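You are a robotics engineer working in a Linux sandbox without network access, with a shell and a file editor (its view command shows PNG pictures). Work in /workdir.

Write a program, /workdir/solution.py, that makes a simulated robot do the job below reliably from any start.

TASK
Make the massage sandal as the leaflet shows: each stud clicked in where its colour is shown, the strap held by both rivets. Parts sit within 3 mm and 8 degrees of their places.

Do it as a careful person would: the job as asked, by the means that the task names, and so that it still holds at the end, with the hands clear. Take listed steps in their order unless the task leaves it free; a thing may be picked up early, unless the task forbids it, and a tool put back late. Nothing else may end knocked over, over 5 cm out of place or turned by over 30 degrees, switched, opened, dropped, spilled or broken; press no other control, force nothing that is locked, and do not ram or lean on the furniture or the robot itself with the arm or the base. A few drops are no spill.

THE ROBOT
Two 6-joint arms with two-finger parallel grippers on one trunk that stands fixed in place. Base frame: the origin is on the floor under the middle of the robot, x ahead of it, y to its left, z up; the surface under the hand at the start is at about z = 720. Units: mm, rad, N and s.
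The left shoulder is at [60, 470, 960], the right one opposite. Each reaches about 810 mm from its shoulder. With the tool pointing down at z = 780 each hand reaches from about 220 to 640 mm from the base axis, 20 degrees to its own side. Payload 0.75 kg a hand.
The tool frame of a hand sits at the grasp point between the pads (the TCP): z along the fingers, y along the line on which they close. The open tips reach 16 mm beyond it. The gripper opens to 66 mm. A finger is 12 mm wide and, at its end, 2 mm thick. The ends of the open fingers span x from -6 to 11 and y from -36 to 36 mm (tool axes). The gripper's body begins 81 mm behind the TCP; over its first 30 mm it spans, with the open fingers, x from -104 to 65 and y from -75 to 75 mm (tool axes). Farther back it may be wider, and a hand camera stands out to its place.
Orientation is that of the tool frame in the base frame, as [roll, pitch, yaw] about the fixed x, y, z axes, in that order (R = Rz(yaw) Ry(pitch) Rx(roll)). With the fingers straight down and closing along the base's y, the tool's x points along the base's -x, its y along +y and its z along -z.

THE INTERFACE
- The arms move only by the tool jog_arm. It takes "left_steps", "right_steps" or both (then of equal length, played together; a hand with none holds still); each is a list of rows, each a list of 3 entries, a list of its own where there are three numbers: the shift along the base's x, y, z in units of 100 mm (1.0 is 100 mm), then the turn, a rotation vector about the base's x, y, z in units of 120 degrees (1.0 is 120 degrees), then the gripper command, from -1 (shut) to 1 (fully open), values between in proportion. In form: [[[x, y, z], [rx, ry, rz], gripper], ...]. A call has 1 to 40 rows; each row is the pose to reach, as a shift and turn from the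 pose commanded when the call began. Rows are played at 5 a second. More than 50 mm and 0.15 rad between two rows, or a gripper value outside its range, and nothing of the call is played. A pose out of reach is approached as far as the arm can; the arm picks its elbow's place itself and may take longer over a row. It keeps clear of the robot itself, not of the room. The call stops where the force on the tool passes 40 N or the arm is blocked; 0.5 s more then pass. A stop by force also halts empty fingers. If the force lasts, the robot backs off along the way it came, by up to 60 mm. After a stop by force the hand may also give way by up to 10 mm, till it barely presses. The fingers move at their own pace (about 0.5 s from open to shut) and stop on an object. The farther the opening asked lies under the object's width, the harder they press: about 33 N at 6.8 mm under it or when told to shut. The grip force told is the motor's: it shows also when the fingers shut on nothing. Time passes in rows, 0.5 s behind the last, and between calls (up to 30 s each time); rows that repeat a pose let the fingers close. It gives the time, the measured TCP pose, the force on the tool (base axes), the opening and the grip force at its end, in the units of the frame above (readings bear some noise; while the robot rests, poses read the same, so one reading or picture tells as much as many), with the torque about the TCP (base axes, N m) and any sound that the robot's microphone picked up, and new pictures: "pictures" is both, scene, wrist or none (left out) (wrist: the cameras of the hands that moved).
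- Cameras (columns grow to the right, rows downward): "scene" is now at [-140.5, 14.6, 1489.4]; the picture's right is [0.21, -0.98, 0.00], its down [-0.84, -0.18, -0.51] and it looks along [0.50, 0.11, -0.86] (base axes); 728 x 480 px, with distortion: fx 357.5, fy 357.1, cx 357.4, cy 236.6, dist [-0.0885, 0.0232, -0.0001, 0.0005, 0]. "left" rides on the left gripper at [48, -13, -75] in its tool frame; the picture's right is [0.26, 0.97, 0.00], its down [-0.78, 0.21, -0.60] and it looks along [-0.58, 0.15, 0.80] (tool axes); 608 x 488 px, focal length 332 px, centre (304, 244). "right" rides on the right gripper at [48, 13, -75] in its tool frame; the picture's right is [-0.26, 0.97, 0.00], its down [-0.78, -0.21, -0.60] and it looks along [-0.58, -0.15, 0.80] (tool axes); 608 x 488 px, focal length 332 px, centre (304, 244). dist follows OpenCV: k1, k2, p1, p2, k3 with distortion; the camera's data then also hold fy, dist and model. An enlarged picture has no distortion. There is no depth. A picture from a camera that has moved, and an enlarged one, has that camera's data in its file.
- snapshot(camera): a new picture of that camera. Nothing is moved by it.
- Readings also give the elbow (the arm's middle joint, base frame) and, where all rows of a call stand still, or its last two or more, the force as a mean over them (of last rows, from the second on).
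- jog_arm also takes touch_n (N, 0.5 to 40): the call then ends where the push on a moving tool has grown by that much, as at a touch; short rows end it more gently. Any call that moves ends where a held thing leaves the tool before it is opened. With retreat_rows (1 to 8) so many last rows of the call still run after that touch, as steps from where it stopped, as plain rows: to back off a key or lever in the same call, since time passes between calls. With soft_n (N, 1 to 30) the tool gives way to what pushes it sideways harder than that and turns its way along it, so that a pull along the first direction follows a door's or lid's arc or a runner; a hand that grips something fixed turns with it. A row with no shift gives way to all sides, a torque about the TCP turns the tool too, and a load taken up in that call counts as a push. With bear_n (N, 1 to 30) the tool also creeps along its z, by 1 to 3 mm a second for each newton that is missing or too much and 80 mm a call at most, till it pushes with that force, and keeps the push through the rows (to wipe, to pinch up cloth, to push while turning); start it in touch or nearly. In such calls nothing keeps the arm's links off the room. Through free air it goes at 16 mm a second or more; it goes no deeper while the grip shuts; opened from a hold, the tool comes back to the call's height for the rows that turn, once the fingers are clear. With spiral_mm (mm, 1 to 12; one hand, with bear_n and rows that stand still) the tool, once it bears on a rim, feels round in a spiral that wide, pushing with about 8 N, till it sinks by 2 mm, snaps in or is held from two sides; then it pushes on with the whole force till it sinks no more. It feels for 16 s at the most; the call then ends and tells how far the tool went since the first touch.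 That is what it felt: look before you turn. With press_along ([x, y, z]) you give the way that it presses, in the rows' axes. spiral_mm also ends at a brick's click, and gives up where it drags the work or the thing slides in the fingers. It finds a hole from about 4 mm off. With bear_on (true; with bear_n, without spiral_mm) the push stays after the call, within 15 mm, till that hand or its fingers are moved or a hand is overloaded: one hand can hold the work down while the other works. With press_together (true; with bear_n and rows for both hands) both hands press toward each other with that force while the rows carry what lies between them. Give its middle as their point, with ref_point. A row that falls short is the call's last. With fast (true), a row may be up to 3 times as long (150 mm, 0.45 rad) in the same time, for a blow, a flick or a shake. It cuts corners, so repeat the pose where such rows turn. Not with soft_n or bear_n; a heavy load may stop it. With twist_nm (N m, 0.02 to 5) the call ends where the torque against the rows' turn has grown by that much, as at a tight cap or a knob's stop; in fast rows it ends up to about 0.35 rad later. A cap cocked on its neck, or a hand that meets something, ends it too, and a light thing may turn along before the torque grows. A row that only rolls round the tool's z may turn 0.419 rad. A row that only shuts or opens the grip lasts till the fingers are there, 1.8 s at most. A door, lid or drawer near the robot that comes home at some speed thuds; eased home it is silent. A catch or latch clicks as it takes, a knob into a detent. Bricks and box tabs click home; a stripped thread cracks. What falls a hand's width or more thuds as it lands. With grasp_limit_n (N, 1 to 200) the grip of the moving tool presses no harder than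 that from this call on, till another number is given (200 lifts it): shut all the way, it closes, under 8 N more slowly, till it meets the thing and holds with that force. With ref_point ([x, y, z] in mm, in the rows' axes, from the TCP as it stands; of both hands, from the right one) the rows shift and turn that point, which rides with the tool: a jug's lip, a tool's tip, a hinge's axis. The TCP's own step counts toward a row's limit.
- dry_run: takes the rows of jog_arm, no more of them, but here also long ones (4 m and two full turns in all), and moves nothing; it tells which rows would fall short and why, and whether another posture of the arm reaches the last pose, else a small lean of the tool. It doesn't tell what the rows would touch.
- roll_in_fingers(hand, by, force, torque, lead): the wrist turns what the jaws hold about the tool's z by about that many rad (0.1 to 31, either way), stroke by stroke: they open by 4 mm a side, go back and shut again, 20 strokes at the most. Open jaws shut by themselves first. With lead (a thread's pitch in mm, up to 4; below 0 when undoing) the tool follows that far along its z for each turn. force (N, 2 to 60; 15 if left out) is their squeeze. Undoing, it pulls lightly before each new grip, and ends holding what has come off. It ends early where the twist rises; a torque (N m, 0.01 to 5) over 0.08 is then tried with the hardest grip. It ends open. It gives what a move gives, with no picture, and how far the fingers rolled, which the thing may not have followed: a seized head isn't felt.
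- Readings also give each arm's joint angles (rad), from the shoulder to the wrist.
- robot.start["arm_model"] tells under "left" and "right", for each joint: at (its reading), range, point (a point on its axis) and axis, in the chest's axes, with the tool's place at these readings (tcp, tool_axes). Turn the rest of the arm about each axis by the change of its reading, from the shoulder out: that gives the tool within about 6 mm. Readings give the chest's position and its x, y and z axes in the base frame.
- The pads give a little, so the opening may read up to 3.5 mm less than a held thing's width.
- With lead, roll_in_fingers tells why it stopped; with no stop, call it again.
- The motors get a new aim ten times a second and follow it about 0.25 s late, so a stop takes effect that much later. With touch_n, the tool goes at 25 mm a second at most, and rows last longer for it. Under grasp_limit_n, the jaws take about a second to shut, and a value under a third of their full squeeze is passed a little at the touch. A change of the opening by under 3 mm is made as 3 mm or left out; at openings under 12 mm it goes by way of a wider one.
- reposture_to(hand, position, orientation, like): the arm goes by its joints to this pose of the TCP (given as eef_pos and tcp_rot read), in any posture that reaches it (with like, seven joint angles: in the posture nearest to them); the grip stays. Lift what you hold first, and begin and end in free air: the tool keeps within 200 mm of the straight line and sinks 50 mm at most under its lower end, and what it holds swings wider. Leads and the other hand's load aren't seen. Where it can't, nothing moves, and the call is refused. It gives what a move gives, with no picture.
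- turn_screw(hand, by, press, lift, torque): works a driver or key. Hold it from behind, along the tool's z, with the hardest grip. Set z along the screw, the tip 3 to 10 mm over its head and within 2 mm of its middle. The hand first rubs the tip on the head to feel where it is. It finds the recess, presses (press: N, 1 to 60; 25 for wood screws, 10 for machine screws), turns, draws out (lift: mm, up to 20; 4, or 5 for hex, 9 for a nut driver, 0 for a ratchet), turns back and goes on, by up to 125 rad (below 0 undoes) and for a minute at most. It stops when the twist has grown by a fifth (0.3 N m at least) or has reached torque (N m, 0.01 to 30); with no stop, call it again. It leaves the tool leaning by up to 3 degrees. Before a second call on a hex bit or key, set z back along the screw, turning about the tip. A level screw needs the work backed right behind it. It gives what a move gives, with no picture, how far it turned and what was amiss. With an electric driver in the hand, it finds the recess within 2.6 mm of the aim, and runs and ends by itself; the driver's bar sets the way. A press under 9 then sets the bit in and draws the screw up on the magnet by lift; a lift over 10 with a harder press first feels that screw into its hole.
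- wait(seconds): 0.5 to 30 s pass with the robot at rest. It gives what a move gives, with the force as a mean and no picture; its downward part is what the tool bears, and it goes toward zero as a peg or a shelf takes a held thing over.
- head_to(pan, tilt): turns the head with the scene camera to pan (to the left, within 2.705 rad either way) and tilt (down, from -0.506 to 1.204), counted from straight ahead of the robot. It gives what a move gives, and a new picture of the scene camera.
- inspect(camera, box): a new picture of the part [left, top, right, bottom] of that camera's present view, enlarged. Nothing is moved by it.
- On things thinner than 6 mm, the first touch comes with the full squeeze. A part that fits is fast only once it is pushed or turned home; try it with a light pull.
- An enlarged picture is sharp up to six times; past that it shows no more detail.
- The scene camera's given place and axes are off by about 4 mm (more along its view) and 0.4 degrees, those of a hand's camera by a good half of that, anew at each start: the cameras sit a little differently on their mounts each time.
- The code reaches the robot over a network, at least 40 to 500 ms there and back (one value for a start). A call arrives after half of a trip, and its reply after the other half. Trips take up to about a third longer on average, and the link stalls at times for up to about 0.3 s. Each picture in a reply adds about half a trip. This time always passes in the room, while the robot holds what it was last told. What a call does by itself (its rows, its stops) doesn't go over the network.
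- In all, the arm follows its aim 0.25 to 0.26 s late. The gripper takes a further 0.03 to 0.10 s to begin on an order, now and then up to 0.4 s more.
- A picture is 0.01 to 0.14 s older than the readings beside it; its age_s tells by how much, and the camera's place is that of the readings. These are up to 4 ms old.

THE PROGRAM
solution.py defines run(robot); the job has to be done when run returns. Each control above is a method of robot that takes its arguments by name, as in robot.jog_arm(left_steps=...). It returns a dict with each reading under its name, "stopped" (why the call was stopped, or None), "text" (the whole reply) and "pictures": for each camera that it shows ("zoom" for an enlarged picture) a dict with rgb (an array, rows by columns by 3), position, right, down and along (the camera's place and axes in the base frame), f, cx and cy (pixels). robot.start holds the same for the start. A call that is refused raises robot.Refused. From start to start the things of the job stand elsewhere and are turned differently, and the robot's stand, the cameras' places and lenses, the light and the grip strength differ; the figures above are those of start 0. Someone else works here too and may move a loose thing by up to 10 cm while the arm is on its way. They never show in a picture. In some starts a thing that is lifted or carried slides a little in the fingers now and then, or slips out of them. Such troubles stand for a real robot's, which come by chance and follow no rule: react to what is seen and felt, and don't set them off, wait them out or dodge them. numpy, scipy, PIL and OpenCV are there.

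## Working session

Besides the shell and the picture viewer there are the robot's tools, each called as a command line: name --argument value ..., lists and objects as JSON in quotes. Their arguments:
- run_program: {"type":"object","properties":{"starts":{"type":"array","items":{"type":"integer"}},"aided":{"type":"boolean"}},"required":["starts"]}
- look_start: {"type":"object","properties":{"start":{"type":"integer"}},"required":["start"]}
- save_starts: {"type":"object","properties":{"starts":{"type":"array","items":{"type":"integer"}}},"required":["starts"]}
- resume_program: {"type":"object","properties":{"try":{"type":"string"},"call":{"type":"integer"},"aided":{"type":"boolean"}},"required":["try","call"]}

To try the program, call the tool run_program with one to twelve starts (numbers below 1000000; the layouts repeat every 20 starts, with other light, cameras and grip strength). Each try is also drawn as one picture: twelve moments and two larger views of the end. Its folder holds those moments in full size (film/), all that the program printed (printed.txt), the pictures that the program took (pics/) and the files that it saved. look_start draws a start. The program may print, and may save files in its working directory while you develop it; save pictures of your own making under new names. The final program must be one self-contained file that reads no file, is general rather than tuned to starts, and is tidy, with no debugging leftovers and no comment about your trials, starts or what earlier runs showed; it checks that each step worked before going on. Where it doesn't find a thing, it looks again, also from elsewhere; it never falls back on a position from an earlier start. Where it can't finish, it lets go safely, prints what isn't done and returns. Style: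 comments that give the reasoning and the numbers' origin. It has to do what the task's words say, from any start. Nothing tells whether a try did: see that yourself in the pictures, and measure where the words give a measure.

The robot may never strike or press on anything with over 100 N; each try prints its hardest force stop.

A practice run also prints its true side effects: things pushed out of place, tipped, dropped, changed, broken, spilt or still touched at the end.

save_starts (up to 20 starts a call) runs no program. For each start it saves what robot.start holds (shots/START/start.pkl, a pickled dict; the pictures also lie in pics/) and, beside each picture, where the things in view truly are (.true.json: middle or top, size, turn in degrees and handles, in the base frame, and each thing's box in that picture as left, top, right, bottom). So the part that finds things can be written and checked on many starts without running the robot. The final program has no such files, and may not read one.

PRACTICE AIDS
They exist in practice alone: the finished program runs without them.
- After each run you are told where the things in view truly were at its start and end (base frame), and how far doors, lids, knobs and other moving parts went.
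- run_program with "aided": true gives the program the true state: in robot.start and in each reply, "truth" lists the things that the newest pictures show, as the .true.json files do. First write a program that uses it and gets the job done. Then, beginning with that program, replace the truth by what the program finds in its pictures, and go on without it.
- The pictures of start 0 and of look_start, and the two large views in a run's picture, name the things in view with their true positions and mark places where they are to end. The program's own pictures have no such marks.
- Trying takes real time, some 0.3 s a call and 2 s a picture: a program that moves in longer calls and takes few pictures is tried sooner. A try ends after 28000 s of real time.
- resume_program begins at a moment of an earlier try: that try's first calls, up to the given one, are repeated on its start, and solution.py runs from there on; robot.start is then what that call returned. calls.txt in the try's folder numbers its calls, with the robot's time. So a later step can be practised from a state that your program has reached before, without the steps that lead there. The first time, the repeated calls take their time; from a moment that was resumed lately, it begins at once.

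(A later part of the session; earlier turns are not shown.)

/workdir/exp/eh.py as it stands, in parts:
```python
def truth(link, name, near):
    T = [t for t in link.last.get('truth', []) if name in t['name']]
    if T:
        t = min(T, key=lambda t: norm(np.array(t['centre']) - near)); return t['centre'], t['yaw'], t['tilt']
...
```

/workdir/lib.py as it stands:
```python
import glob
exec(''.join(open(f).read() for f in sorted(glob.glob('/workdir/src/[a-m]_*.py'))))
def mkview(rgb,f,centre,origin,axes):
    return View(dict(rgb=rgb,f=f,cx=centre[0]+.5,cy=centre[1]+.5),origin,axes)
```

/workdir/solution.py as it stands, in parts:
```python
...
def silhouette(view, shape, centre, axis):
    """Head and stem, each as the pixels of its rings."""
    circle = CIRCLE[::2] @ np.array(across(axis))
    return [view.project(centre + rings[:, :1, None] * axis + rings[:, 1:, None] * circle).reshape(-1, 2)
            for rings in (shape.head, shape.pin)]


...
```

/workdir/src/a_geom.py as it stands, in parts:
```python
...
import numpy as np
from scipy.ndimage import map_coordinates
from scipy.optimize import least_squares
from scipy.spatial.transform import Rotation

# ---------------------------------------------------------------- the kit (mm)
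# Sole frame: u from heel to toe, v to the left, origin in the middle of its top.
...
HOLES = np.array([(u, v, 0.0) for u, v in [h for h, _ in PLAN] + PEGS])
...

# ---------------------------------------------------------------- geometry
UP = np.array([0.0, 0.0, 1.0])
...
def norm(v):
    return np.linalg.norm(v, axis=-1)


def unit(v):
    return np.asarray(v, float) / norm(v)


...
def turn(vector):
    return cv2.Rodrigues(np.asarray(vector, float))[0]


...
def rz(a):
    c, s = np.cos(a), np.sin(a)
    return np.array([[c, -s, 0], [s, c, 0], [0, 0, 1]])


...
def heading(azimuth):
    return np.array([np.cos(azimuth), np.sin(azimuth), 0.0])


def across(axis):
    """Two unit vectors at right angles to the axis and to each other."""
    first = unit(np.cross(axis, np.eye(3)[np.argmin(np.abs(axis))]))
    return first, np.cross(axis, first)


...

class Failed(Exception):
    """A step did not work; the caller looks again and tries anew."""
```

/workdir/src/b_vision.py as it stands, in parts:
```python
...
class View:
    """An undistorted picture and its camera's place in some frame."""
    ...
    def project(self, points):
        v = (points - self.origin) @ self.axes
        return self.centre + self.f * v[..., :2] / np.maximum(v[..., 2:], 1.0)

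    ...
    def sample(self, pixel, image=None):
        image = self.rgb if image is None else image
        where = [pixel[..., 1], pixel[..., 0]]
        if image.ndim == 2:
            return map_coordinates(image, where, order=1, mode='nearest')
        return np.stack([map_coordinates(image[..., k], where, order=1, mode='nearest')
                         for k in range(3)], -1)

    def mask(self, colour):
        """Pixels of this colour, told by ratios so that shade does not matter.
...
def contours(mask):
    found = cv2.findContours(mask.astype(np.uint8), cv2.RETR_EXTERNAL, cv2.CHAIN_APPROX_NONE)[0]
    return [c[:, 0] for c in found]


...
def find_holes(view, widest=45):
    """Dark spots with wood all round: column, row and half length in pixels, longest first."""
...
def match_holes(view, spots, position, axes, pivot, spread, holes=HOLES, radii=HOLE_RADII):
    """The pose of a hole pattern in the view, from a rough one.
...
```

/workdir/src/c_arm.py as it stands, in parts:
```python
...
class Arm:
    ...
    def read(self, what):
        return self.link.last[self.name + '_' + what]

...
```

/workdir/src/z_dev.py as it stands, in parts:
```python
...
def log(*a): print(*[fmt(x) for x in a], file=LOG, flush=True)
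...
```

```bash
cd /workdir
cat > t_out.py <<'E'
from lib import *
import json
from PIL import Image
def load(f):
    d=json.load(open(f.replace('.png','.json'))); d['rgb']=np.array(Image.open(f).convert('RGB')); return View(d)
acc=[];ims=[]
U,Vv=np.meshgrid(np.arange(-160,160,.5),np.arange(-75,75,.5)); G=np.stack([U,Vv,0*U],-1)
for r in sorted(glob.glob('runs/003_*')):
    T=json.load(open(r+'/truth.json')); s=[t for t in T if 'sole' in t['name']][0]
    v=load(r+'/pics/005_zoom.png'); sp=find_holes(v,15)
    p=np.array(s['centre'])+UP*12; A=rz(np.radians(s['yaw']))
    pr=v.project(p+HOLES@A.T); sp=sp[norm(sp[:,None,:2]-pr).min(1)<25]
    m=match_holes(v,sp,p,A,p,np.array([8,8,2,.01,.01,.05]))
    print(r,len(sp),len(m[2]),np.round(A.T@(m[0]-p),1))
    px=v.project(m[0]+G@m[1].T); acc.append(v.sample(px,v.mask('wood').astype(np.float32))); ims.append(v.sample(px))
M=np.sort(acc,0)[0]>.5
M=cv2.morphologyEx(M.astype(np.uint8),cv2.MORPH_OPEN,np.ones((5,5)))
c=max(contours(M),key=len); P=c*.5+[-160,-75]
print(P.min(0),P.max(0))
for u in [-139,-136,-130,-120,-105,-85,-60,-35,-10,15,40,60,80,100,115,125,132,135]:
    q=P[np.abs(P[:,0]-u)<.3]
    if len(q): print(u,q[:,1].min(),q[:,1].max())
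im=np.median(ims,0)[...,::-1].astype(np.uint8).copy(); cv2.polylines(im,[c],True,(0,255,0)); cv2.imwrite('v/a.png',im)
E
python3 t_out.py
```

```text
runs/003_start20 16 16 [ 8.2 -5.1 -1.3]
runs/003_start22 15 15 [-0.2 -8.  -1.1]
runs/003_start23 16 16 [ 9.3 -6.3  1.5]
runs/003_start24 16 16 [2.9 0.3 0.2]
runs/003_start25 16 16 [ 1.8 -6.5  0.4]
runs/003_start26 15 15 [0.4 6.9 1.9]
runs/003_start27 15 15 [ 7.4  0.2 -5.1]
runs/003_start28 15 15 [-5.2  7.   0.4]
runs/003_start29 16 16 [-2.2 -4.9  1.8]
runs/003_start30 16 16 [-1.7  1.  -1.6]
[-137.5  -50. ] [133.5  54.5]
-136 -9.0 12.5
-130 -20.0 24.0
-120 -30.0 32.5
-105 -35.0 38.0
-85 -37.5 39.5
-60 -39.5 40.0
-35 -41.5 41.0
-10 -45.5 44.0
15 -48.5 49.0
40 -50.0 52.5
60 -48.5 54.0
80 -45.0 53.0
100 -37.0 49.5
115 -25.5 43.0
125 -14.5 35.0
132 0.0 22.5
```

View /workdir/v/a.png

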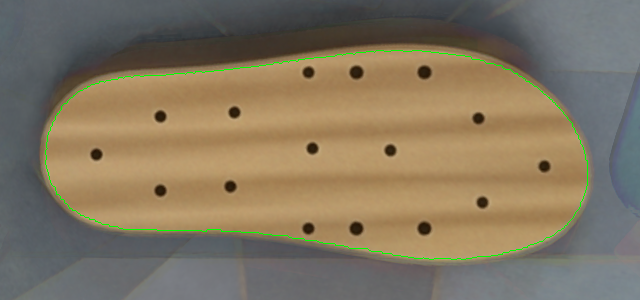

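```bash
cd /workdir; cp -r src src_old; python3 - <<'E'
import re
a=open('src/a_geom.py').read()
head,rest=a.split('# ---------------------------------------------------------------- the kit (mm)')
kit,geom=rest.split('# ---------------------------------------------------------------- geometry')
head=head.replace('from scipy.ndimage import map_coordinates\nfrom scipy.optimize import least_squares\n','')
geom=geom.replace('''def across(axis):
    """Two unit vectors at right angles to the axis and to each other."""
    first = unit(np.cross(axis, np.eye(3)[np.argmin(np.abs(axis))]))
    return first, np.cross(axis, first)
''','''def azimuth_of(v):
    return np.arctan2(v[1], v[0])


def angle_between(a, b):
    return np.arctan2(norm(np.cross(a, b)), a @ b)


def axes_along(axis):
    """Some axes whose z is this axis."""
    first = unit(np.cross(axis, np.eye(3)[np.argmin(np.abs(axis))]))
    return np.c_[first, np.cross(axis, first), axis]
''').replace('''class Failed''','''def box(xs, ys, zs):
    return np.array(list(itertools.product(xs, ys, zs)), float)


CIRCLE = np.array([heading(a) for a in np.linspace(0, 2 * np.pi, 36, endpoint=False)])


class Failed''')
open('src/a_geom.py','w').write(head+'# ---------------------------------------------------------------- geometry'+geom)
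E
cat > src/a_kit.py <<'E'


# ---------------------------------------------------------------- the kit (mm)
# Sole frame: u from heel to toe, v to the left, origin in the middle of its top.
# Places and sizes are measured in enlarged pictures of the parts; the colours are
# those of step 2 of the leaflet.
STUD_HOLES = [((-112, 2), 'red'), ((-80, 20), 'yellow'), ((-80, -17), 'blue'),
              ((-45, 18), 'red'), ((-43, -19), 'yellow'), ((-4, -1), 'blue'),
              ((35, 0), 'yellow'), ((81, 26), 'red'), ((79, -16), 'yellow'), ((112, 8), 'blue')]
RIVET_HOLES = [((-6, 39), 'brass'), ((-6, -39), 'brass')]
PEG_HOLES = [((18, 39), None), ((52, 39), None), ((18, -39), None), ((52, -39), None)]
HOLES = np.array([(u, v, 0.0) for (u, v), _ in STUD_HOLES + RIVET_HOLES + PEG_HOLES])
KINDS = [kind for _, kind in STUD_HOLES + RIVET_HOLES + PEG_HOLES]
HOLE_RADII = np.array([3.0 if kind else 3.5 for kind in KINDS])
STUDS, RIVETS, PEGS = range(10), range(10, 12), range(12, 16)
SOLE_WIDTHS = [(-139, -3, 7), (-131, -21, 25), (-121, -31, 34), (-105, -37, 40), (-70, -40, 41),
               (-35, -43, 43), (-10, -47, 46), (15, -50, 51), (40, -52, 54), (60, -50, 56),
               (80, -47, 55), (100, -39, 51), (116, -27, 44), (127, -15, 36), (135, 3, 20)]
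SOLE_EDGE = np.array([(u, right, 0.0) for u, right, _ in SOLE_WIDTHS]
                     + [(u, left, 0.0) for u, _, left in SOLE_WIDTHS[::-1]])
TABLE, BOARD, RACK, SOLE = 720.0, 730.0, 745.0, 754.0     # heights of the tops
# Board frame: x away from the robot, y to its left, origin in the middle at z = 0.
BOARD_HALF = np.array([140.0, 320.0])
RACKS = [box((-55, 75), (y - 40, y + 40), (BOARD, RACK)) for y in (-235, 235)]
RACK_HOLES = box((-40, 10, 60), (-260, -210, 210, 260), (RACK,))

# How each colour stands out from wood and grey, as weights on log R, log G and log B.
TINTS = {'red': (1.0, -1.4, 0.4), 'yellow': (-0.9, 2.0, -1.1), 'brass': (-0.9, 2.0, -1.1),
         'blue': (-0.6, 0.0, 0.6), 'dark': (-0.5, -0.3, 0.0)}


class Piece:
    """A convex piece of a thing, or the rim of a hole in it, as points in its frame."""

    def __init__(self, points, colour, solid=True):
        self.points, self.colour, self.solid = points, colour, solid

    def at(self, position, axes):
        return position + self.points @ axes.T


class Shape:
    """A stud or rivet. The origin is the middle of the head's underside; z runs along the stem."""

    wall = 8.0      # the head is a cylinder this high under an elliptic dome

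    def __init__(self, colour, radius, dome, stem):
        self.radius, self.height, self.stem = radius, self.wall + dome, stem
        head = [(0, radius - 0.5), (-0.5, radius)] + [
            (-self.wall - dome * np.sin(t), radius * np.cos(t)) for t in np.linspace(0, 1.55, 9)]
        pin = [(0, 2.78), (stem - 1.5, 2.78), (stem, 1.77)]
        self.pieces = [Piece(np.concatenate([CIRCLE * r + UP * z for z, r in rings]), colour)
                       for rings in (head, pin)]

    def at(self, centre, axis):
        axes = axes_along(axis)
        return [piece.at(centre, axes) for piece in self.pieces]

    def rest_height(self, axis):
        """How high the origin is over a level surface that the stud rests on."""
        return -min(points[:, 2].min() for points in self.at(np.zeros(3), axis))


SHAPES = {kind: Shape(kind, *sizes) for kind, sizes in [
    ('red', (10, 5, 9)), ('yellow', (8, 4, 9)), ('blue', (6.5, 3.25, 9)), ('brass', (6.25, 1.45, 13.2))]}

# Strap frame: the sole's, when the strap sits in its place. It is an arch on two flat
# feet. Each foot has two pegs below and ends toward the heel in a lug with a hole.
FOOT, PEG = 4.2, 9.0                    # thickness of a foot, length of a peg
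ARCH = ((11.0, 45.5, 58.0), (60.0, 45.5, 47.0))      # u, half width and height of each edge


def strap_pieces(arch=ARCH):
    t = np.linspace(0, np.pi, 25)
    side, rise = np.sign(np.cos(t)) * np.abs(np.cos(t)) ** 0.8, np.abs(np.sin(t)) ** 0.82
    edges = np.array([np.c_[np.full(len(t), u), (half - inset) * side, FOOT + (height - inset - FOOT) * rise]
                      for u, half, height in arch for inset in (0, 4)])
    band = [edges[:, k:k + 2].reshape(-1, 3) for k in range(len(t) - 1)]
    feet = [box(us, (32.5 * s, 45.5 * s), (0, FOOT)) for s in (1, -1) for us in ((-14, 4), (4, 61))]
    pegs = [HOLES[k] + np.r_[CIRCLE[::3] * 3, CIRCLE[::3] * 3 - UP * PEG] for k in PEGS]
    return [Piece(points, 'dark') for points in band + feet], [Piece(points, 'dark') for points in pegs]


STRAP, STRAP_PEGS = strap_pieces()
E
cat > src/b_vision.py <<'E'


# ---------------------------------------------------------------- pictures
class View:
    """An undistorted picture and its camera's place in some frame."""

    def __init__(self, picture, position=np.zeros(3), axes=np.eye(3)):
        """Position and axes are those of the wanted frame in the base frame."""
        self.rgb = np.asarray(picture['rgb'], np.float32)
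        self.f = float(picture['f'])
        self.centre = np.array([picture['cx'], picture['cy']]) - 0.5   # to pixel middles
        self.size = np.array(self.rgb.shape[1::-1])
        u, _, v = np.linalg.svd(np.array([picture[k] for k in ('right', 'down', 'along')], float).T)
        self.origin, self.axes = axes.T @ (picture['position'] - position), axes.T @ u @ v
        self.masks = {}

    def depth(self, points):
        return (points - self.origin) @ self.axes[:, 2]

    def project(self, points):
        v = (points - self.origin) @ self.axes
        return self.centre + self.f * v[..., :2] / np.maximum(v[..., 2:], 1.0)

    def ray(self, pixel):
        d = (np.asarray(pixel, float) - self.centre) / self.f
        return np.concatenate([d, np.ones(d.shape[:-1] + (1,))], -1) @ self.axes.T

    def on_level(self, pixel, z):
        d = self.ray(pixel)
        return self.origin + d * (z - self.origin[2]) / d[..., 2:]

    def scale(self, points):
        """Pixels per mm at these points."""
        return self.f / np.maximum(self.depth(points), 1.0)

    def inside(self, pixels, margin=0):
        return np.all((pixels >= margin) & (pixels < self.size - margin), -1)

    def sample(self, pixels, image=None):
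        """The picture, or an image of its size, at a table of pixels."""
        return cv2.remap(np.asarray(self.rgb if image is None else image, np.float32), pixels.astype(np.float32),
                         None, cv2.INTER_LINEAR, borderMode=cv2.BORDER_REPLICATE)

    def zoom_box(self, point, width):
        """The part of the picture that is width mm wide round a point; sharp up to six times."""
        half = np.clip(width * self.scale(point) / self.size[0], 1 / 6, 0.98) * self.size / 2
        middle = np.clip(self.project(point), half, self.size - half)
        return np.r_[middle - half, middle + half].astype(int).tolist()

    def mask(self, colour):
        """Pixels of this colour, told by ratios so that shade does not matter.

        With a = log(R/G) and b = log(B/G), grey is at (0, 0), wood on the line
        b = -1.5 a, yellow and brass near (0.3, -1.2), red at (1.1, -0.1) and blue
        at (-0.5, 0.5). The limits lie about a third of the way to each."""
        if not self.masks:
            logs = np.log(cv2.GaussianBlur(self.rgb, (0, 0), 0.9) + 8)
            a = logs[..., 0] - logs[..., 1] + 0.04      # the board's grey is a little blue
            b = logs[..., 2] - logs[..., 1] - 0.02
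            yellow = (-b - 1.6 * a > 0.2) & (b < -0.4) & (a > 0.05)
            self.masks = {'yellow': yellow, 'brass': yellow,
                          'red': (a + 0.66 * b > 0.33) & (a > 0.4),
                          'blue': (b - a > 0.45) & (b > 0.2),
                          'wood': (a > 0.13) & (b < -0.16) & (np.abs(b + 1.5 * a) < 0.22)}
        return self.masks[colour]

    def rims(self, colour, gap):
        """The rims of the patches of this colour, with highlights up to gap pixels wide filled."""
        size = 2 * int(gap / 2 + 0.5) + 1
        mask = cv2.morphologyEx(self.mask(colour).astype(np.uint8), cv2.MORPH_CLOSE,
                                cv2.getStructuringElement(cv2.MORPH_ELLIPSE, (size, size)))
        return [c[:, 0] for c in cv2.findContours(mask, cv2.RETR_EXTERNAL, cv2.CHAIN_APPROX_NONE)[0]]


class Hull:
    """The silhouette of convex points: its corners and the outward normal of the side after each."""

    def __init__(self, view, points):
        pixels = view.project(points)
        self.order = cv2.convexHull(pixels.astype(np.float32), returnPoints=False)[:, 0]
        self.corners = pixels[self.order]
        self.sides = np.concatenate([self.corners[1:], self.corners[:1]]) - self.corners
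        self.normals = self.sides[:, ::-1] * [1, -1] / (norm(self.sides)[:, None] + 1e-9)

    def outside(self, pixels):
        """How far pixels lie outside (inside: below 0)."""
        return (pixels @ self.normals.T - (self.corners * self.normals).sum(1)).max(-1)

    def paint(self, image, corner=0, value=1):
        return cv2.fillConvexPoly(image, np.int32(np.clip(self.corners - corner, -3e4, 3e4) * 16), value, shift=4)


def solve(residuals, start, spread, rounds=12):
    """Robust least squares with a prior: the parameters lie within spread of 0.

    Residuals are in units of their noise; far ones count less (Cauchy weights),
    with a scale that shrinks as the fit settles. Returns parameters and residuals."""
    x = np.array(start, float)
    r = residuals(x)
    for _ in range(rounds if len(r) else 0):
        jacobian = np.array([(residuals(x + step) - r) / 0.004 for step in np.diag(spread * 0.004)]).T
        weight = 1 / (1 + (r / max(2.0, 2.5 * np.median(np.abs(r)))) ** 2)
        normal = jacobian.T @ (weight[:, None] * jacobian) + np.eye(len(x))
        step = np.linalg.solve(normal, -jacobian.T @ (weight * r) - x / spread)
        step *= min(1.0, 1.5 / (norm(step) + 1e-9))
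        x = x + step * spread
        r = residuals(x)
        if norm(step) < 0.003:
            break
    return x, r


def shifted(pose, pivot, x):
    """A pose after a turn by x[3:] about the pivot and a shift by x[:3]."""
    rotation = turn(x[3:])
    return pivot + x[:3] + rotation @ (pose[0] - pivot), rotation @ pose[1]


# ---------------------------------------------------------------- poses from edges
def outline(view, pieces, pose, hidden):
    """The points of a thing's silhouette that nothing hides.

    Returns them in the thing's frame, their normals in the picture and their pieces' numbers."""
    placed = [piece.at(*pose) for piece in pieces]
    shown = [k for k, points in enumerate(placed)
             if view.depth(points).min() > 10 and view.inside(view.project(points), -100).any()]
    hulls = {k: Hull(view, placed[k]) for k in shown}
    depths = {k: view.depth(placed[k]).mean() for k in shown}
    covers = [Hull(view, points) for points in hidden]
    found = [(np.zeros((0, 3)), np.zeros((0, 2)), np.zeros(0, int))]
    for k, hull in hulls.items():
        scale, lengths = view.f / depths[k], norm(hull.sides)
        places = np.arange(0, lengths.sum() - 1e-6, max(0.6 * scale, 2))
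        side = np.searchsorted(np.cumsum(lengths), places)
        share = 1 - ((np.cumsum(lengths)[side] - places) / (lengths[side] + 1e-9))[:, None]
        corners = pieces[k].points[hull.order]
        points = corners[side] + (np.roll(corners, -1, 0) - corners)[side] * share
        pixels = view.project(pose[0] + points @ pose[1].T)
        clear = view.inside(pixels, 6)
        # A piece of the same colour blots an edge out even from behind.
        others = [hulls[j] for j in shown if j != k and pieces[j].solid
                  and (depths[j] < depths[k] or pieces[j].colour == pieces[k].colour)]
        for cover in covers + others:
            clear[clear] = cover.outside(pixels[clear]) > max(0.5 * scale, 1)
        found.append((points[clear], hull.normals[side[clear]], np.full(clear.sum(), k)))
    return [np.concatenate(column) for column in zip(*found)]


def nearest_edges(view, pixels, normals, reach, tints):
    """For each pixel the best edge of its tint within reach along its normal, and its strength."""
    steps = np.maximum(0.5, reach / 14)[:, None] * np.arange(-24, 25)
    lines = pixels[:, None] + normals[:, None] * steps[..., None]
    tangents = (normals[:, ::-1] * [1, -1])[:, None] * np.clip(reach / 4, 0.3, 1)[:, None, None]
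    colours = sum(view.sample(lines + tangents * shift) for shift in (-3, -1, 1, 3)) / 4
    logs = np.log(colours + 12)
    jump = logs[:, :-6] - logs[:, 6:]
    # In deep shade hue fades, so any step in brightness counts a little as well.
    strength = np.maximum((jump * tints[:, None]).sum(2) + 0.15 * np.abs(jump.mean(2)), 0)
    best = (strength * np.exp(-0.5 * (steps[:, 3:-3] / reach[:, None]) ** 2)).argmax(1)
    rows = np.arange(len(pixels))[:, None]
    window = np.clip(best[:, None] + np.arange(-2, 9), 0, steps.shape[1] - 1)
    colours, steps = colours[rows, window], steps[rows, window]
    rise = np.maximum((np.diff(colours, axis=1) * (colours[:, -1:] - colours[:, :1])).sum(2), 1e-3) ** 2
    offset = ((steps[:, 1:] + steps[:, :-1]) / 2 * rise).sum(1) / rise.sum(1)
    return pixels + normals * offset[:, None], strength[rows[:, 0], best]


def trace(views, pieces, pose, pivot, spread, hidden=(), reaches=(1.5, 0.8, 0.4, 0.3)):
    """Refines a pose on the pictures' edges, which are sought within reaches (mm) in turn.

    The pose may be off by spread (three shifts, three turns about the pivot). Returns it,
    and for each piece how many points of its outline show and how many lie on an edge."""
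    x, tints = np.zeros(6), np.array([TINTS[piece.colour] for piece in pieces])
    shown = good = np.zeros(len(pieces))
    for reach in reaches:
        found, (position, axes) = [], shifted(pose, pivot, x)
        for view in views:
            points, normals, numbers = outline(view, pieces, (position, axes), hidden)
            if len(points):
                placed = position + points @ axes.T
                scale = view.scale(placed)
                edges, strength = nearest_edges(view, view.project(placed), normals,
                                                np.maximum(reach * scale, 1.5), tints[numbers])
                noise = np.maximum(0.12 * scale, 0.5) + 0.08 * reach * scale
                found.append((view, points, normals / noise[:, None], edges, strength > 0.06, numbers))
        if not found:
            break

        def residuals(x):
            position, axes = shifted(pose, pivot, x)
            return np.concatenate([((view.project(position + points @ axes.T) - edges) * normals).sum(1)[sharp]
                                   for view, points, normals, edges, sharp, _ in found])

        x, r = solve(residuals, x, np.asarray(spread, float), 6)
        sharp, numbers = (np.concatenate([f[k] for f in found]) for k in (4, 5))
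        shown = np.bincount(numbers, minlength=len(pieces))
        good = np.bincount(numbers[sharp], np.abs(r) < 1.3, len(pieces))
        for f, part in zip(found, np.split(np.abs(r) < 1.3, np.cumsum([f[4].sum() for f in found]))):  #DEV
            f[0].traced = {**getattr(f[0], 'traced', {}), id(pieces[0]): (f[3][f[4]], part)}  #DEV
    return shifted(pose, pivot, x), shown, good


# ---------------------------------------------------------------- studs in pictures
class Blob:
    """A patch of one colour, with its rim found to a fraction of a pixel."""

    def __init__(self, view, rim, scale, hidden=()):
        self.view, self.scale = view, scale
        self.corner = np.maximum(rim.min(0) - int(12 * scale) - 2, 0)
        span = np.minimum(rim.max(0) + int(12 * scale) + 2, view.size) - self.corner
        self.patch = cv2.fillPoly(np.zeros(span[::-1], np.uint8), [rim - self.corner], 1)
        self.middle = self.middle_of(self.patch)
        pick = np.arange(0, len(rim), max(1, len(rim) // 90))
        tangent = (np.roll(rim, -3, 0) - np.roll(rim, 3, 0))[pick] + 1e-6
        outward = tangent[:, ::-1] * [-1, 1] / norm(tangent)[:, None]
        # The true edge is where the colour is half way from the inside's to the outside's.
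        colours = view.sample(rim[pick, None] + outward[:, None] * np.linspace(-3.5, 3.5, 15)[:, None])
        inner, outer = colours[:, :2].mean(1), colours[:, -2:].mean(1)
        contrast = inner - outer
        contrast -= 0.7 * contrast.mean(1, keepdims=True)       # shading tells less than hue
        share = ((colours - outer[:, None]) * contrast[:, None]).sum(2) / (
            ((inner - outer) * contrast).sum(1, keepdims=True) + 1e-6)
        self.rim = rim[pick] + outward * (np.clip(share, 0, 1).sum(1) * 0.5 - 3.75)[:, None]
        # Where a finger or the picture's edge cuts the patch, its rim is no silhouette.
        self.cut, self.seen = ~view.inside(self.rim, 3), np.ones_like(self.patch)
        for cover in (Hull(view, points) for points in hidden):
            self.cut |= cover.outside(self.rim) < 0.8 * scale
            cover.paint(self.seen, self.corner, 0)
        self.seen |= self.patch

    def middle_of(self, patch):
        m = cv2.moments(patch, True)
        return np.array([m['m10'], m['m01']]) / max(m['m00'], 1) + self.corner

    def drawn(self, shape, centre, axis):
        patch = np.zeros_like(self.patch)
        for points in shape.at(centre, axis):
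            Hull(self.view, points).paint(patch, self.corner)
        return patch & self.seen

    def overlap(self, shape, centre, axis):
        """Common area of patch and silhouette over their joint area."""
        drawn = self.drawn(shape, centre, axis)
        return np.count_nonzero(drawn & self.patch) / np.count_nonzero(drawn | self.patch)

    def misfit(self, shape, centre, axis):
        """Distances in mm from the rim to the shape's silhouette."""
        d = np.minimum(*[Hull(self.view, points).outside(self.rim) for points in shape.at(centre, axis)])
        return np.where(self.cut, np.maximum(d, 0), d) / self.scale

    def align(self, shape, axis, depth, leeway):
        """Where a stud with this axis covers the patch; its size may change depth by leeway mm."""
        view = self.view
        centre = view.origin + view.ray(self.middle) * depth + axis * shape.height * 0.35
        drawn = self.drawn(shape, centre, axis)
        centre = centre + (view.ray(self.middle) - view.ray(self.middle_of(drawn))) * depth
        farther = depth * (np.sqrt(np.count_nonzero(drawn) / np.count_nonzero(self.patch)) - 1)
        return centre + view.ray(self.middle) * np.clip(farther, -leeway, leeway)

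    def fit(self, shape, centre, axis, shift, swing):
        """The pose within shift (mm) and swing (rad) of a rough one whose silhouette fits best."""
        axes, pivot = axes_along(axis), centre - axis * shape.height / 2

        def pose(x):
            tilted = unit(axes @ np.r_[x[3:], 1])
            return pivot + x[:3] + tilted * shape.height / 2, tilted

        x, _ = solve(lambda x: self.misfit(shape, *pose(x)) / max(0.15, 0.5 / self.scale),
                     np.zeros(5), np.array([shift] * 3 + [swing] * 2), 6)
        return pose(x)

    def identify(self, kinds, axes, depth, leeway):
        """Tries these kinds of stud with these axes, and refines the likeliest of each sort.

        Returns the best one's flaw (about its misfit in mm), kind, centre and axis."""
        rough = []
        for kind, axis in itertools.product(kinds, axes):
            centre = self.align(SHAPES[kind], axis, depth, leeway)
            rough.append((self.overlap(SHAPES[kind], centre, axis), kind, centre, axis))
        rough.sort(key=lambda r: -r[0])
        fine, tried = [], []
        for overlap, kind, centre, axis in rough:
            if len(tried) < 6 and overlap > rough[0][0] - 0.1 and not any(
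                    kind == k and angle_between(axis, a) < 0.45 for k, a in tried):
                tried.append((kind, axis))
                pose = self.fit(SHAPES[kind], centre, axis, leeway / 2, 0.07)
                misfit = np.minimum(np.abs(self.misfit(SHAPES[kind], *pose)), 1.5)
                fine.append((np.sqrt(np.mean(misfit ** 2)) + 2 * (1 - self.overlap(SHAPES[kind], *pose)), kind) + pose)
        return min(fine, key=lambda f: f[0])


def find_blobs(view, colour, scale, hidden=()):
    """Patches of this colour that are about as large as a stud (90 to 350 mm2) at that scale."""
    return [Blob(view, rim, scale, hidden) for rim in view.rims(colour, 0.8 * scale)
            if 35 < cv2.contourArea(rim) / scale ** 2 < 900]


def resting_axes():
    """How a stud can rest: on its stem, on its dome, on its side, or propped on stem or dome."""
    return [-UP, UP] + [heading(a) * np.cos(slope) + UP * np.sin(slope)
                        for slope, count in ((0, 24), (-0.6, 12), (0.42, 12))
                        for a in np.linspace(0, 2 * np.pi, count, endpoint=False)]


# ---------------------------------------------------------------- marks on the sole
COLOURS = ('dark', 'red', 'yellow', 'blue')


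def find_holes(view, widest):
    """Dark spots with wood all round: column, row and half length in pixels."""
    red = cv2.GaussianBlur(view.rgb[..., 0], (0, 0), 0.6)
    lit = cv2.morphologyEx(red, cv2.MORPH_CLOSE, np.ones((widest, widest), np.uint8))
    wood = view.mask('wood')
    count, labels, stats, _ = cv2.connectedComponentsWithStats((red < 0.55 * lit).astype(np.uint8))
    for k in range(1, count):
        x, y, w, h, area = stats[k]
        if area < 6 or area > widest ** 2 or min(x, y) < 4 or np.any([x + w, y + h] > view.size - 4):
            continue
        part = np.s_[y - 4:y + h + 4, x - 4:x + w + 4]
        core = (labels[part] == k).astype(np.uint8)
        near = cv2.dilate(core, np.ones((5, 5))) > 0
        ring = (cv2.dilate(core, np.ones((9, 9))) > 0) & ~near
        if wood[part][ring].mean() < 0.85:
            continue
        light, dark = 0.85 * np.median(red[part][ring]), 1.25 * np.median(red[part][core > 0])
        weight = (np.clip((light - red[part]) / max(light - dark, 5), 0, 1) * near).ravel()
        pixels = np.mgrid[part][::-1].reshape(2, -1)
        if weight.sum() < 5:
            continue
        short, long = 2 * np.sqrt(np.abs(np.linalg.eigvalsh(np.cov(pixels, aweights=weight, bias=True))))
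        if weight.sum() > 0.75 * np.pi * short * long or short < 2:       # an ellipse is full
            yield (*np.average(pixels, 1, weight), long)


def find_spots(view, widest, hidden=()):
    """Holes and whole stud heads: column, row, radius and colour's number, largest first."""
    spots = [(*spot, 0) for spot in find_holes(view, widest)]
    covers = [Hull(view, points) for points in hidden]
    for number in (1, 2, 3):
        for rim in view.rims(COLOURS[number], 3):
            m = cv2.moments(rim)
            if (m['m00'] > max(50, 0.88 * cv2.contourArea(cv2.convexHull(rim))) and view.inside(rim, 2).all()
                    and all((cover.outside(rim) < 0).mean() < 0.15 for cover in covers)):
                spots.append((m['m10'] / m['m00'], m['m01'] / m['m00'], np.sqrt(m['m00'] / np.pi) + 0.5, number))
    return np.array(sorted(spots, key=lambda s: -s[2])).reshape(-1, 4)


def match_spots(view, spots, marks, pose, pivot, spread):
    """The pose of a pattern of marks (rows of place, radius, colour's number), from a rough one.

    Each way to pair the largest spots with marks is followed up as a Kalman filter
    would, and the one that explains most spots wins. Returns the pose and the marks seen."""
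    spread = np.asarray(spread, float)

    def predict(x):
        position, axes = shifted(pose, pivot, x)
        points = position + marks[:, :3] @ axes.T
        return np.c_[view.project(points), marks[:, 3] * view.scale(points)]

    def linear(x):
        y = predict(x)
        return y, np.stack([(predict(x + d) - y) / 0.002 for d in np.diag(spread * 0.002)], -1)

    # A head is no ball, so its patch tells its middle and size less well than a hole's does.
    noise = 0.5 + spots[:, 2:3] * np.where(spots[:, 3:] > 0, [0.08, 0.08, 0.14], [0.05, 0.05, 0.12])

    def update(x, pairs):
        s, m = np.array(pairs).T
        for _ in range(3):
            y, jacobian = linear(x)
            j = (jacobian[m] / noise[s, :, None]).reshape(-1, 6)
            r = ((spots[s, :3] - y[m]) / noise[s]).ravel()
            covariance = np.linalg.inv(j.T @ j + np.eye(6))
            step = covariance @ (j.T @ r - x / spread)
            x = x + step * spread
            if norm(step) < 0.05:
                break
        return x, covariance, y + jacobian @ step, jacobian, norm(r - j @ step) ** 2 + norm(x / spread) ** 2

    def distances(k, covariance, y, jacobian):
        s = jacobian @ covariance @ jacobian.transpose(0, 2, 1) + np.diag(noise[k] ** 2)
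        d = np.einsum('hi,hij,hj->h', spots[k, :3] - y, np.linalg.pinv(s), spots[k, :3] - y)
        return np.where((marks[:, 4] == spots[k, 3]) & view.inside(y[:, :2], -400), d, np.inf)

    tracks = [(0.0, [], (np.zeros(6), np.eye(6), *linear(np.zeros(6)), 0.0))]
    for k in range(min(len(spots), 28)):
        grown = list(tracks)
        for _, pairs, state in tracks:
            d = distances(k, *state[1:4])
            for m in np.argsort(d)[:3]:
                if d[m] < 16 and m not in [p[1] for p in pairs]:
                    new = update(state[0], pairs + [(k, m)])
                    grown.append((new[4] - 12 * (len(pairs) + 1), pairs + [(k, m)], new))
        grown.sort(key=lambda t: t[0])
        tracks = [t for t in grown[:8] if t[0] < grown[0][0] + 30]
    _, pairs, state = tracks[0]
    return shifted(pose, pivot, state[0]), [m for _, m in pairs]
E
cat > lib.py <<'E'
import glob, json
from PIL import Image
exec(''.join(open(f).read() for f in sorted(glob.glob('/workdir/src/[a-m]_*.py'))))
def mkview(rgb,f,centre,origin,axes):
    return View(dict(rgb=rgb,f=f,cx=centre[0]+.5,cy=centre[1]+.5,position=origin,right=axes[:,0],down=axes[:,1],along=axes[:,2]))
def loadpic(f):
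    d=json.load(open(f.replace('.png','.json'))); d['rgb']=np.array(Image.open(f).convert('RGB')); return d
def load(f): return View(loadpic(f))
E
cat > t_id.py <<'E'
from lib import *
import time,sys
def axis_of(t):
    return None
bad=0;n=0
for r in sorted(glob.glob('runs/003_*')):
    T=[t for t in json.load(open(r+'/truth.json')) if 'stud' in t['name'] or 'rivet' in t['name']]
    V=[load(r+'/pics/00%d_zoom.png'%k) for k in (4,5,6)]
    t0=time.time()
    for t in T:
        kind=[k for k in SHAPES if k in t['name']][0]; c=np.array(t['centre'])
        v=min(V,key=lambda v:norm(v.project(c)-v.size/2))
        B=find_blobs(v,kind,v.scale(c)); b=min(B,key=lambda b:norm(b.middle-v.project(c)))
        f,k,ce,a=b.identify(['yellow','brass'] if kind in('yellow','brass') else [kind],resting_axes(),v.depth(c),4)
        tilt=np.degrees(np.arccos(-a[2])); n+=1
        ok=k==kind and abs(tilt-t['tilt'])<20
        if not ok or f>.75: bad+=not ok; print(r[-2:],kind,t['tilt'],c,'->',k,round(tilt),round(f,2),round(norm(b.middle-v.project(c))))
    print(r,round(time.time()-t0,1))
print(bad,n)
E
python3 t_id.py
```

```text
20 red 0 [504. 251. 741.] -> red 51 0.45 10
20 yellow 90 [391. 359. 738.] -> yellow 90 0.77 13
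20 blue 0 [ 470. -110.  746.] -> blue 53 1.02 8
20 yellow 180 [623. 327. 730.] -> yellow 57 0.93 10
20 blue 0 [420. 310. 746.] -> blue 56 0.84 12
20 yellow 90 [ 579. -147.  738.] -> yellow 95 0.85 5
20 red 180 [638. 398. 731.] -> red 54 0.78 10
20 yellow 0 [ 470. -160.  746.] -> yellow 56 0.65 7
20 blue 0 [470. 360. 746.] -> blue 59 0.91 12
20 brass 90 [ 361. -122.  736.] -> brass 95 1.55 6
20 brass 90 [ 380. -173.  736.] -> brass 85 1.54 6
runs/003_start20 1.8
22 red 0 [397. 186. 741.] -> red 176 0.27 7
22 blue 0 [ 415. -199.  746.] -> blue 57 0.71 3
22 red 0 [ 508. -199.  741.] -> red 53 0.26 3
22 yellow 0 [472. 220. 746.] -> yellow 112 0.55 6
22 yellow 180 [ 563. -219.  730.] -> yellow 58 0.84 7
22 red 0 [538. 252. 741.] -> red 54 0.37 7
22 blue 90 [434. 317. 736.] -> blue 85 0.79 9
22 brass 0 [ 365. -198.  743.] -> brass 54 0.94 1
22 brass 90 [ 334. -216.  736.] -> brass 103 1.14 4
runs/003_start22 1.4
23 red 0 [395. -26. 741.] -> red 177 0.24 11
23 blue 0 [ 420. -410.  746.] -> blue 54 0.94 14
23 yellow 0 [470.  10. 746.] -> yellow 61 0.57 11
23 yellow 90 [ 509. -469.  738.] -> yellow 93 0.79 10
23 red 90 [437. 189. 730.] -> red 52 0.58 14
23 yellow 0 [ 420. -460.  746.] -> yellow 117 0.55 15
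23 blue 90 [392. 107. 736.] -> blue 165 0.7 10
23 brass 90 [ 311. -443.  736.] -> brass 119 1.77 12
23 brass 90 [ 315. -477.  736.] -> brass 78 1.28 13
runs/003_start23 1.2
24 red 0 [435. 217. 741.] -> red 51 0.41 5
24 blue 0 [ 420. -160.  746.] -> blue 48 1.24 4
24 red 0 [ 539. -185.  741.] -> red 178 0.38 3
24 yellow 90 [500. 232. 738.] -> yellow 6 0.88 4
24 blue 90 [329. 271. 736.] -> blue 168 0.69 2
24 yellow 90 [ 536. -242.  738.] -> yellow 88 0.95 1
24 red 0 [503. 348. 741.] -> red 178 0.49 4
24 yellow 90 [ 447. -245.  738.] -> yellow 96 0.8 4
24 blue 90 [448. 366. 736.] -> blue 176 0.76 2
24 brass 0 [ 370. -160.  743.] -> brass 54 1.19 6
24 brass 90 [ 396. -262.  736.] -> brass 117 1.62 2
runs/003_start24 0.9
25 red 0 [472. 100. 747.] -> red 55 0.35 7
25 blue 0 [ 468. -320.  746.] -> blue 59 0.87 9
25 red 90 [ 588. -321.  740.] -> red 45 0.43 3
25 yellow 56 [ 507. -397.  737.] -> yellow 127 0.87 6
25 red 0 [549. 193. 741.] -> red 54 0.4 5
25 blue 90 [478. 197. 736.] -> blue 96 0.81 3
25 brass 90 [ 357. -322.  736.] -> brass 99 1.35 5
25 brass 90 [ 363. -390.  736.] -> brass 109 1.36 5
runs/003_start25 0.7
26 red 0 [476. 116. 741.] -> red 52 0.38 10
26 yellow 90 [395. 252. 738.] -> yellow 89 0.75 8
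26 blue 0 [ 470. -260.  746.] -> blue 53 1.0 10
26 red 0 [ 565. -263.  741.] -> red 47 0.42 9
26 yellow 90 [574. 125. 738.] -> yellow 48 0.88 8
26 red 0 [578. 187. 741.] -> red 54 0.45 10
26 yellow 0 [ 470. -310.  746.] -> yellow 118 0.65 9
26 blue 0 [470. 210. 746.] -> blue 57 0.88 12
26 brass 0 [ 420. -260.  743.] -> brass 122 1.14 11
26 brass 90 [ 358. -352.  736.] -> brass 115 1.6 6
runs/003_start26 0.8
27 yellow 90 [340. 168. 738.] -> yellow 83 0.82 12
27 blue 0 [ 420. -310.  746.] -> blue 52 1.02 6
27 red 0 [ 517. -311.  741.] -> red 129 0.4 6
27 yellow 90 [513. 135. 738.] -> yellow 10 0.93 8
27 yellow 90 [ 464. -396.  738.] -> yellow 88 0.96 5
27 red 0 [519. 182. 741.] -> red 52 0.35 9
27 yellow 0 [ 420. -360.  746.] -> yellow 55 0.7 6
27 blue 0 [420. 160. 746.] -> blue 52 1.12 9
27 brass 90 [ 311. -326.  736.] -> brass 67 1.93 9
27 brass 90 [ 391. -399.  736.] -> brass 67 1.86 6
runs/003_start27 0.9
28 red 0 [493. 123. 741.] -> red 178 0.36 13
28 blue 0 [ 470. -260.  746.] -> blue 53 1.01 15
28 red 180 [ 572. -306.  741.] -> red 57 0.69 13
28 yellow 90 [549. 154. 738.] -> brass 119 0.95 13
28 blue 90 [385. 129. 736.] -> blue 57 0.85 14
28 yellow 90 [ 557. -349.  738.] -> brass 52 0.86 15
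28 red 0 [529. 260. 741.] -> red 53 0.4 12
28 yellow 90 [ 495. -352.  738.] -> yellow 45 0.91 12
28 blue 90 [439. 269. 736.] -> blue 89 1.08 11
28 brass 0 [ 420. -260.  743.] -> brass 58 1.15 16
28 brass 90 [ 366. -352.  736.] -> brass 93 1.69 12
runs/003_start28 0.7
29 yellow 180 [316. 130. 730.] -> brass 6 1.19 6
29 blue 0 [ 474. -312.  746.] -> blue 54 0.77 8
29 red 0 [ 551. -291.  741.] -> red 55 0.48 8
29 yellow 90 [499.  67. 738.] -> yellow 95 0.85 7
29 yellow 90 [ 555. -352.  738.] -> brass 114 0.88 6
29 red 0 [527. 157. 747.] -> red 99 0.4 10
29 yellow 90 [ 477. -398.  738.] -> yellow 50 0.62 5
29 blue 90 [483. 190. 736.] -> blue 88 0.83 8
29 brass 90 [ 375. -317.  736.] -> brass 77 1.47 5
29 brass 90 [ 361. -376.  736.] -> brass 80 1.37 5
runs/003_start29 0.8
30 red 0 [420. 260. 747.] -> red 80 0.36 5
30 blue 0 [ 420. -160.  746.] -> blue 51 0.79 6
30 red 0 [ 522. -183.  741.] -> red 177 0.37 5
30 red 0 [472. 342. 741.] -> red 55 0.68 5
30 blue 0 [420. 310. 746.] -> blue 56 0.87 4
30 brass 90 [ 350. -133.  736.] -> brass 166 1.48 9
30 brass 90 [ 386. -278.  726.] -> brass 121 1.37 10
runs/003_start30 1.9
74 119
```

```bash
cd /workdir; cat > t_id2.py <<'E'
from lib import *
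ims=[]
for r in ['runs/003_start20','runs/003_start24','runs/003_start28']:
    T=[t for t in json.load(open(r+'/truth.json')) if 'stud' in t['name'] or 'rivet' in t['name']]
    V=[load(r+'/pics/00%d_zoom.png'%k) for k in (4,5,6)]
    for t in T:
        kind=[k for k in SHAPES if k in t['name']][0]; c=np.array(t['centre'])
        v=min(V,key=lambda v:norm(v.project(c)-v.size/2))
        B=find_blobs(v,kind,v.scale(c)); b=min(B,key=lambda b:norm(b.middle-v.project(c)))
        f,k,ce,a=b.identify([kind],resting_axes(),v.depth(c),4)
        o=np.int32(b.middle)-20; im=cv2.resize(v.rgb[o[1]:o[1]+40,o[0]:o[0]+40,::-1].astype(np.uint8),None,fx=5,fy=5,interpolation=cv2.INTER_CUBIC)
        for p in SHAPES[k].at(ce,a): cv2.polylines(im,[np.int32(((Hull(v,p).corners-o+.5)*5-.5)*16)],True,(255,255,255),1,cv2.LINE_AA,4)
        for p in b.rim: cv2.circle(im,tuple(np.int32((p-o+.5)*5-.5).tolist()),1,(0,255,0))
        cv2.putText(im,'%s %d>%d %.2f'%(kind,t['tilt'],np.degrees(np.arccos(-a[2])),f),(2,14),0,.45,(0,255,255)); ims.append(im)
while len(ims)%9: ims.append(ims[0]*0)
cv2.imwrite('v/a.png',np.vstack([np.hstack(ims[k:k+9]) for k in range(0,len(ims),9)]))
E
python3 t_id2.py
```

```text
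(no output)
```

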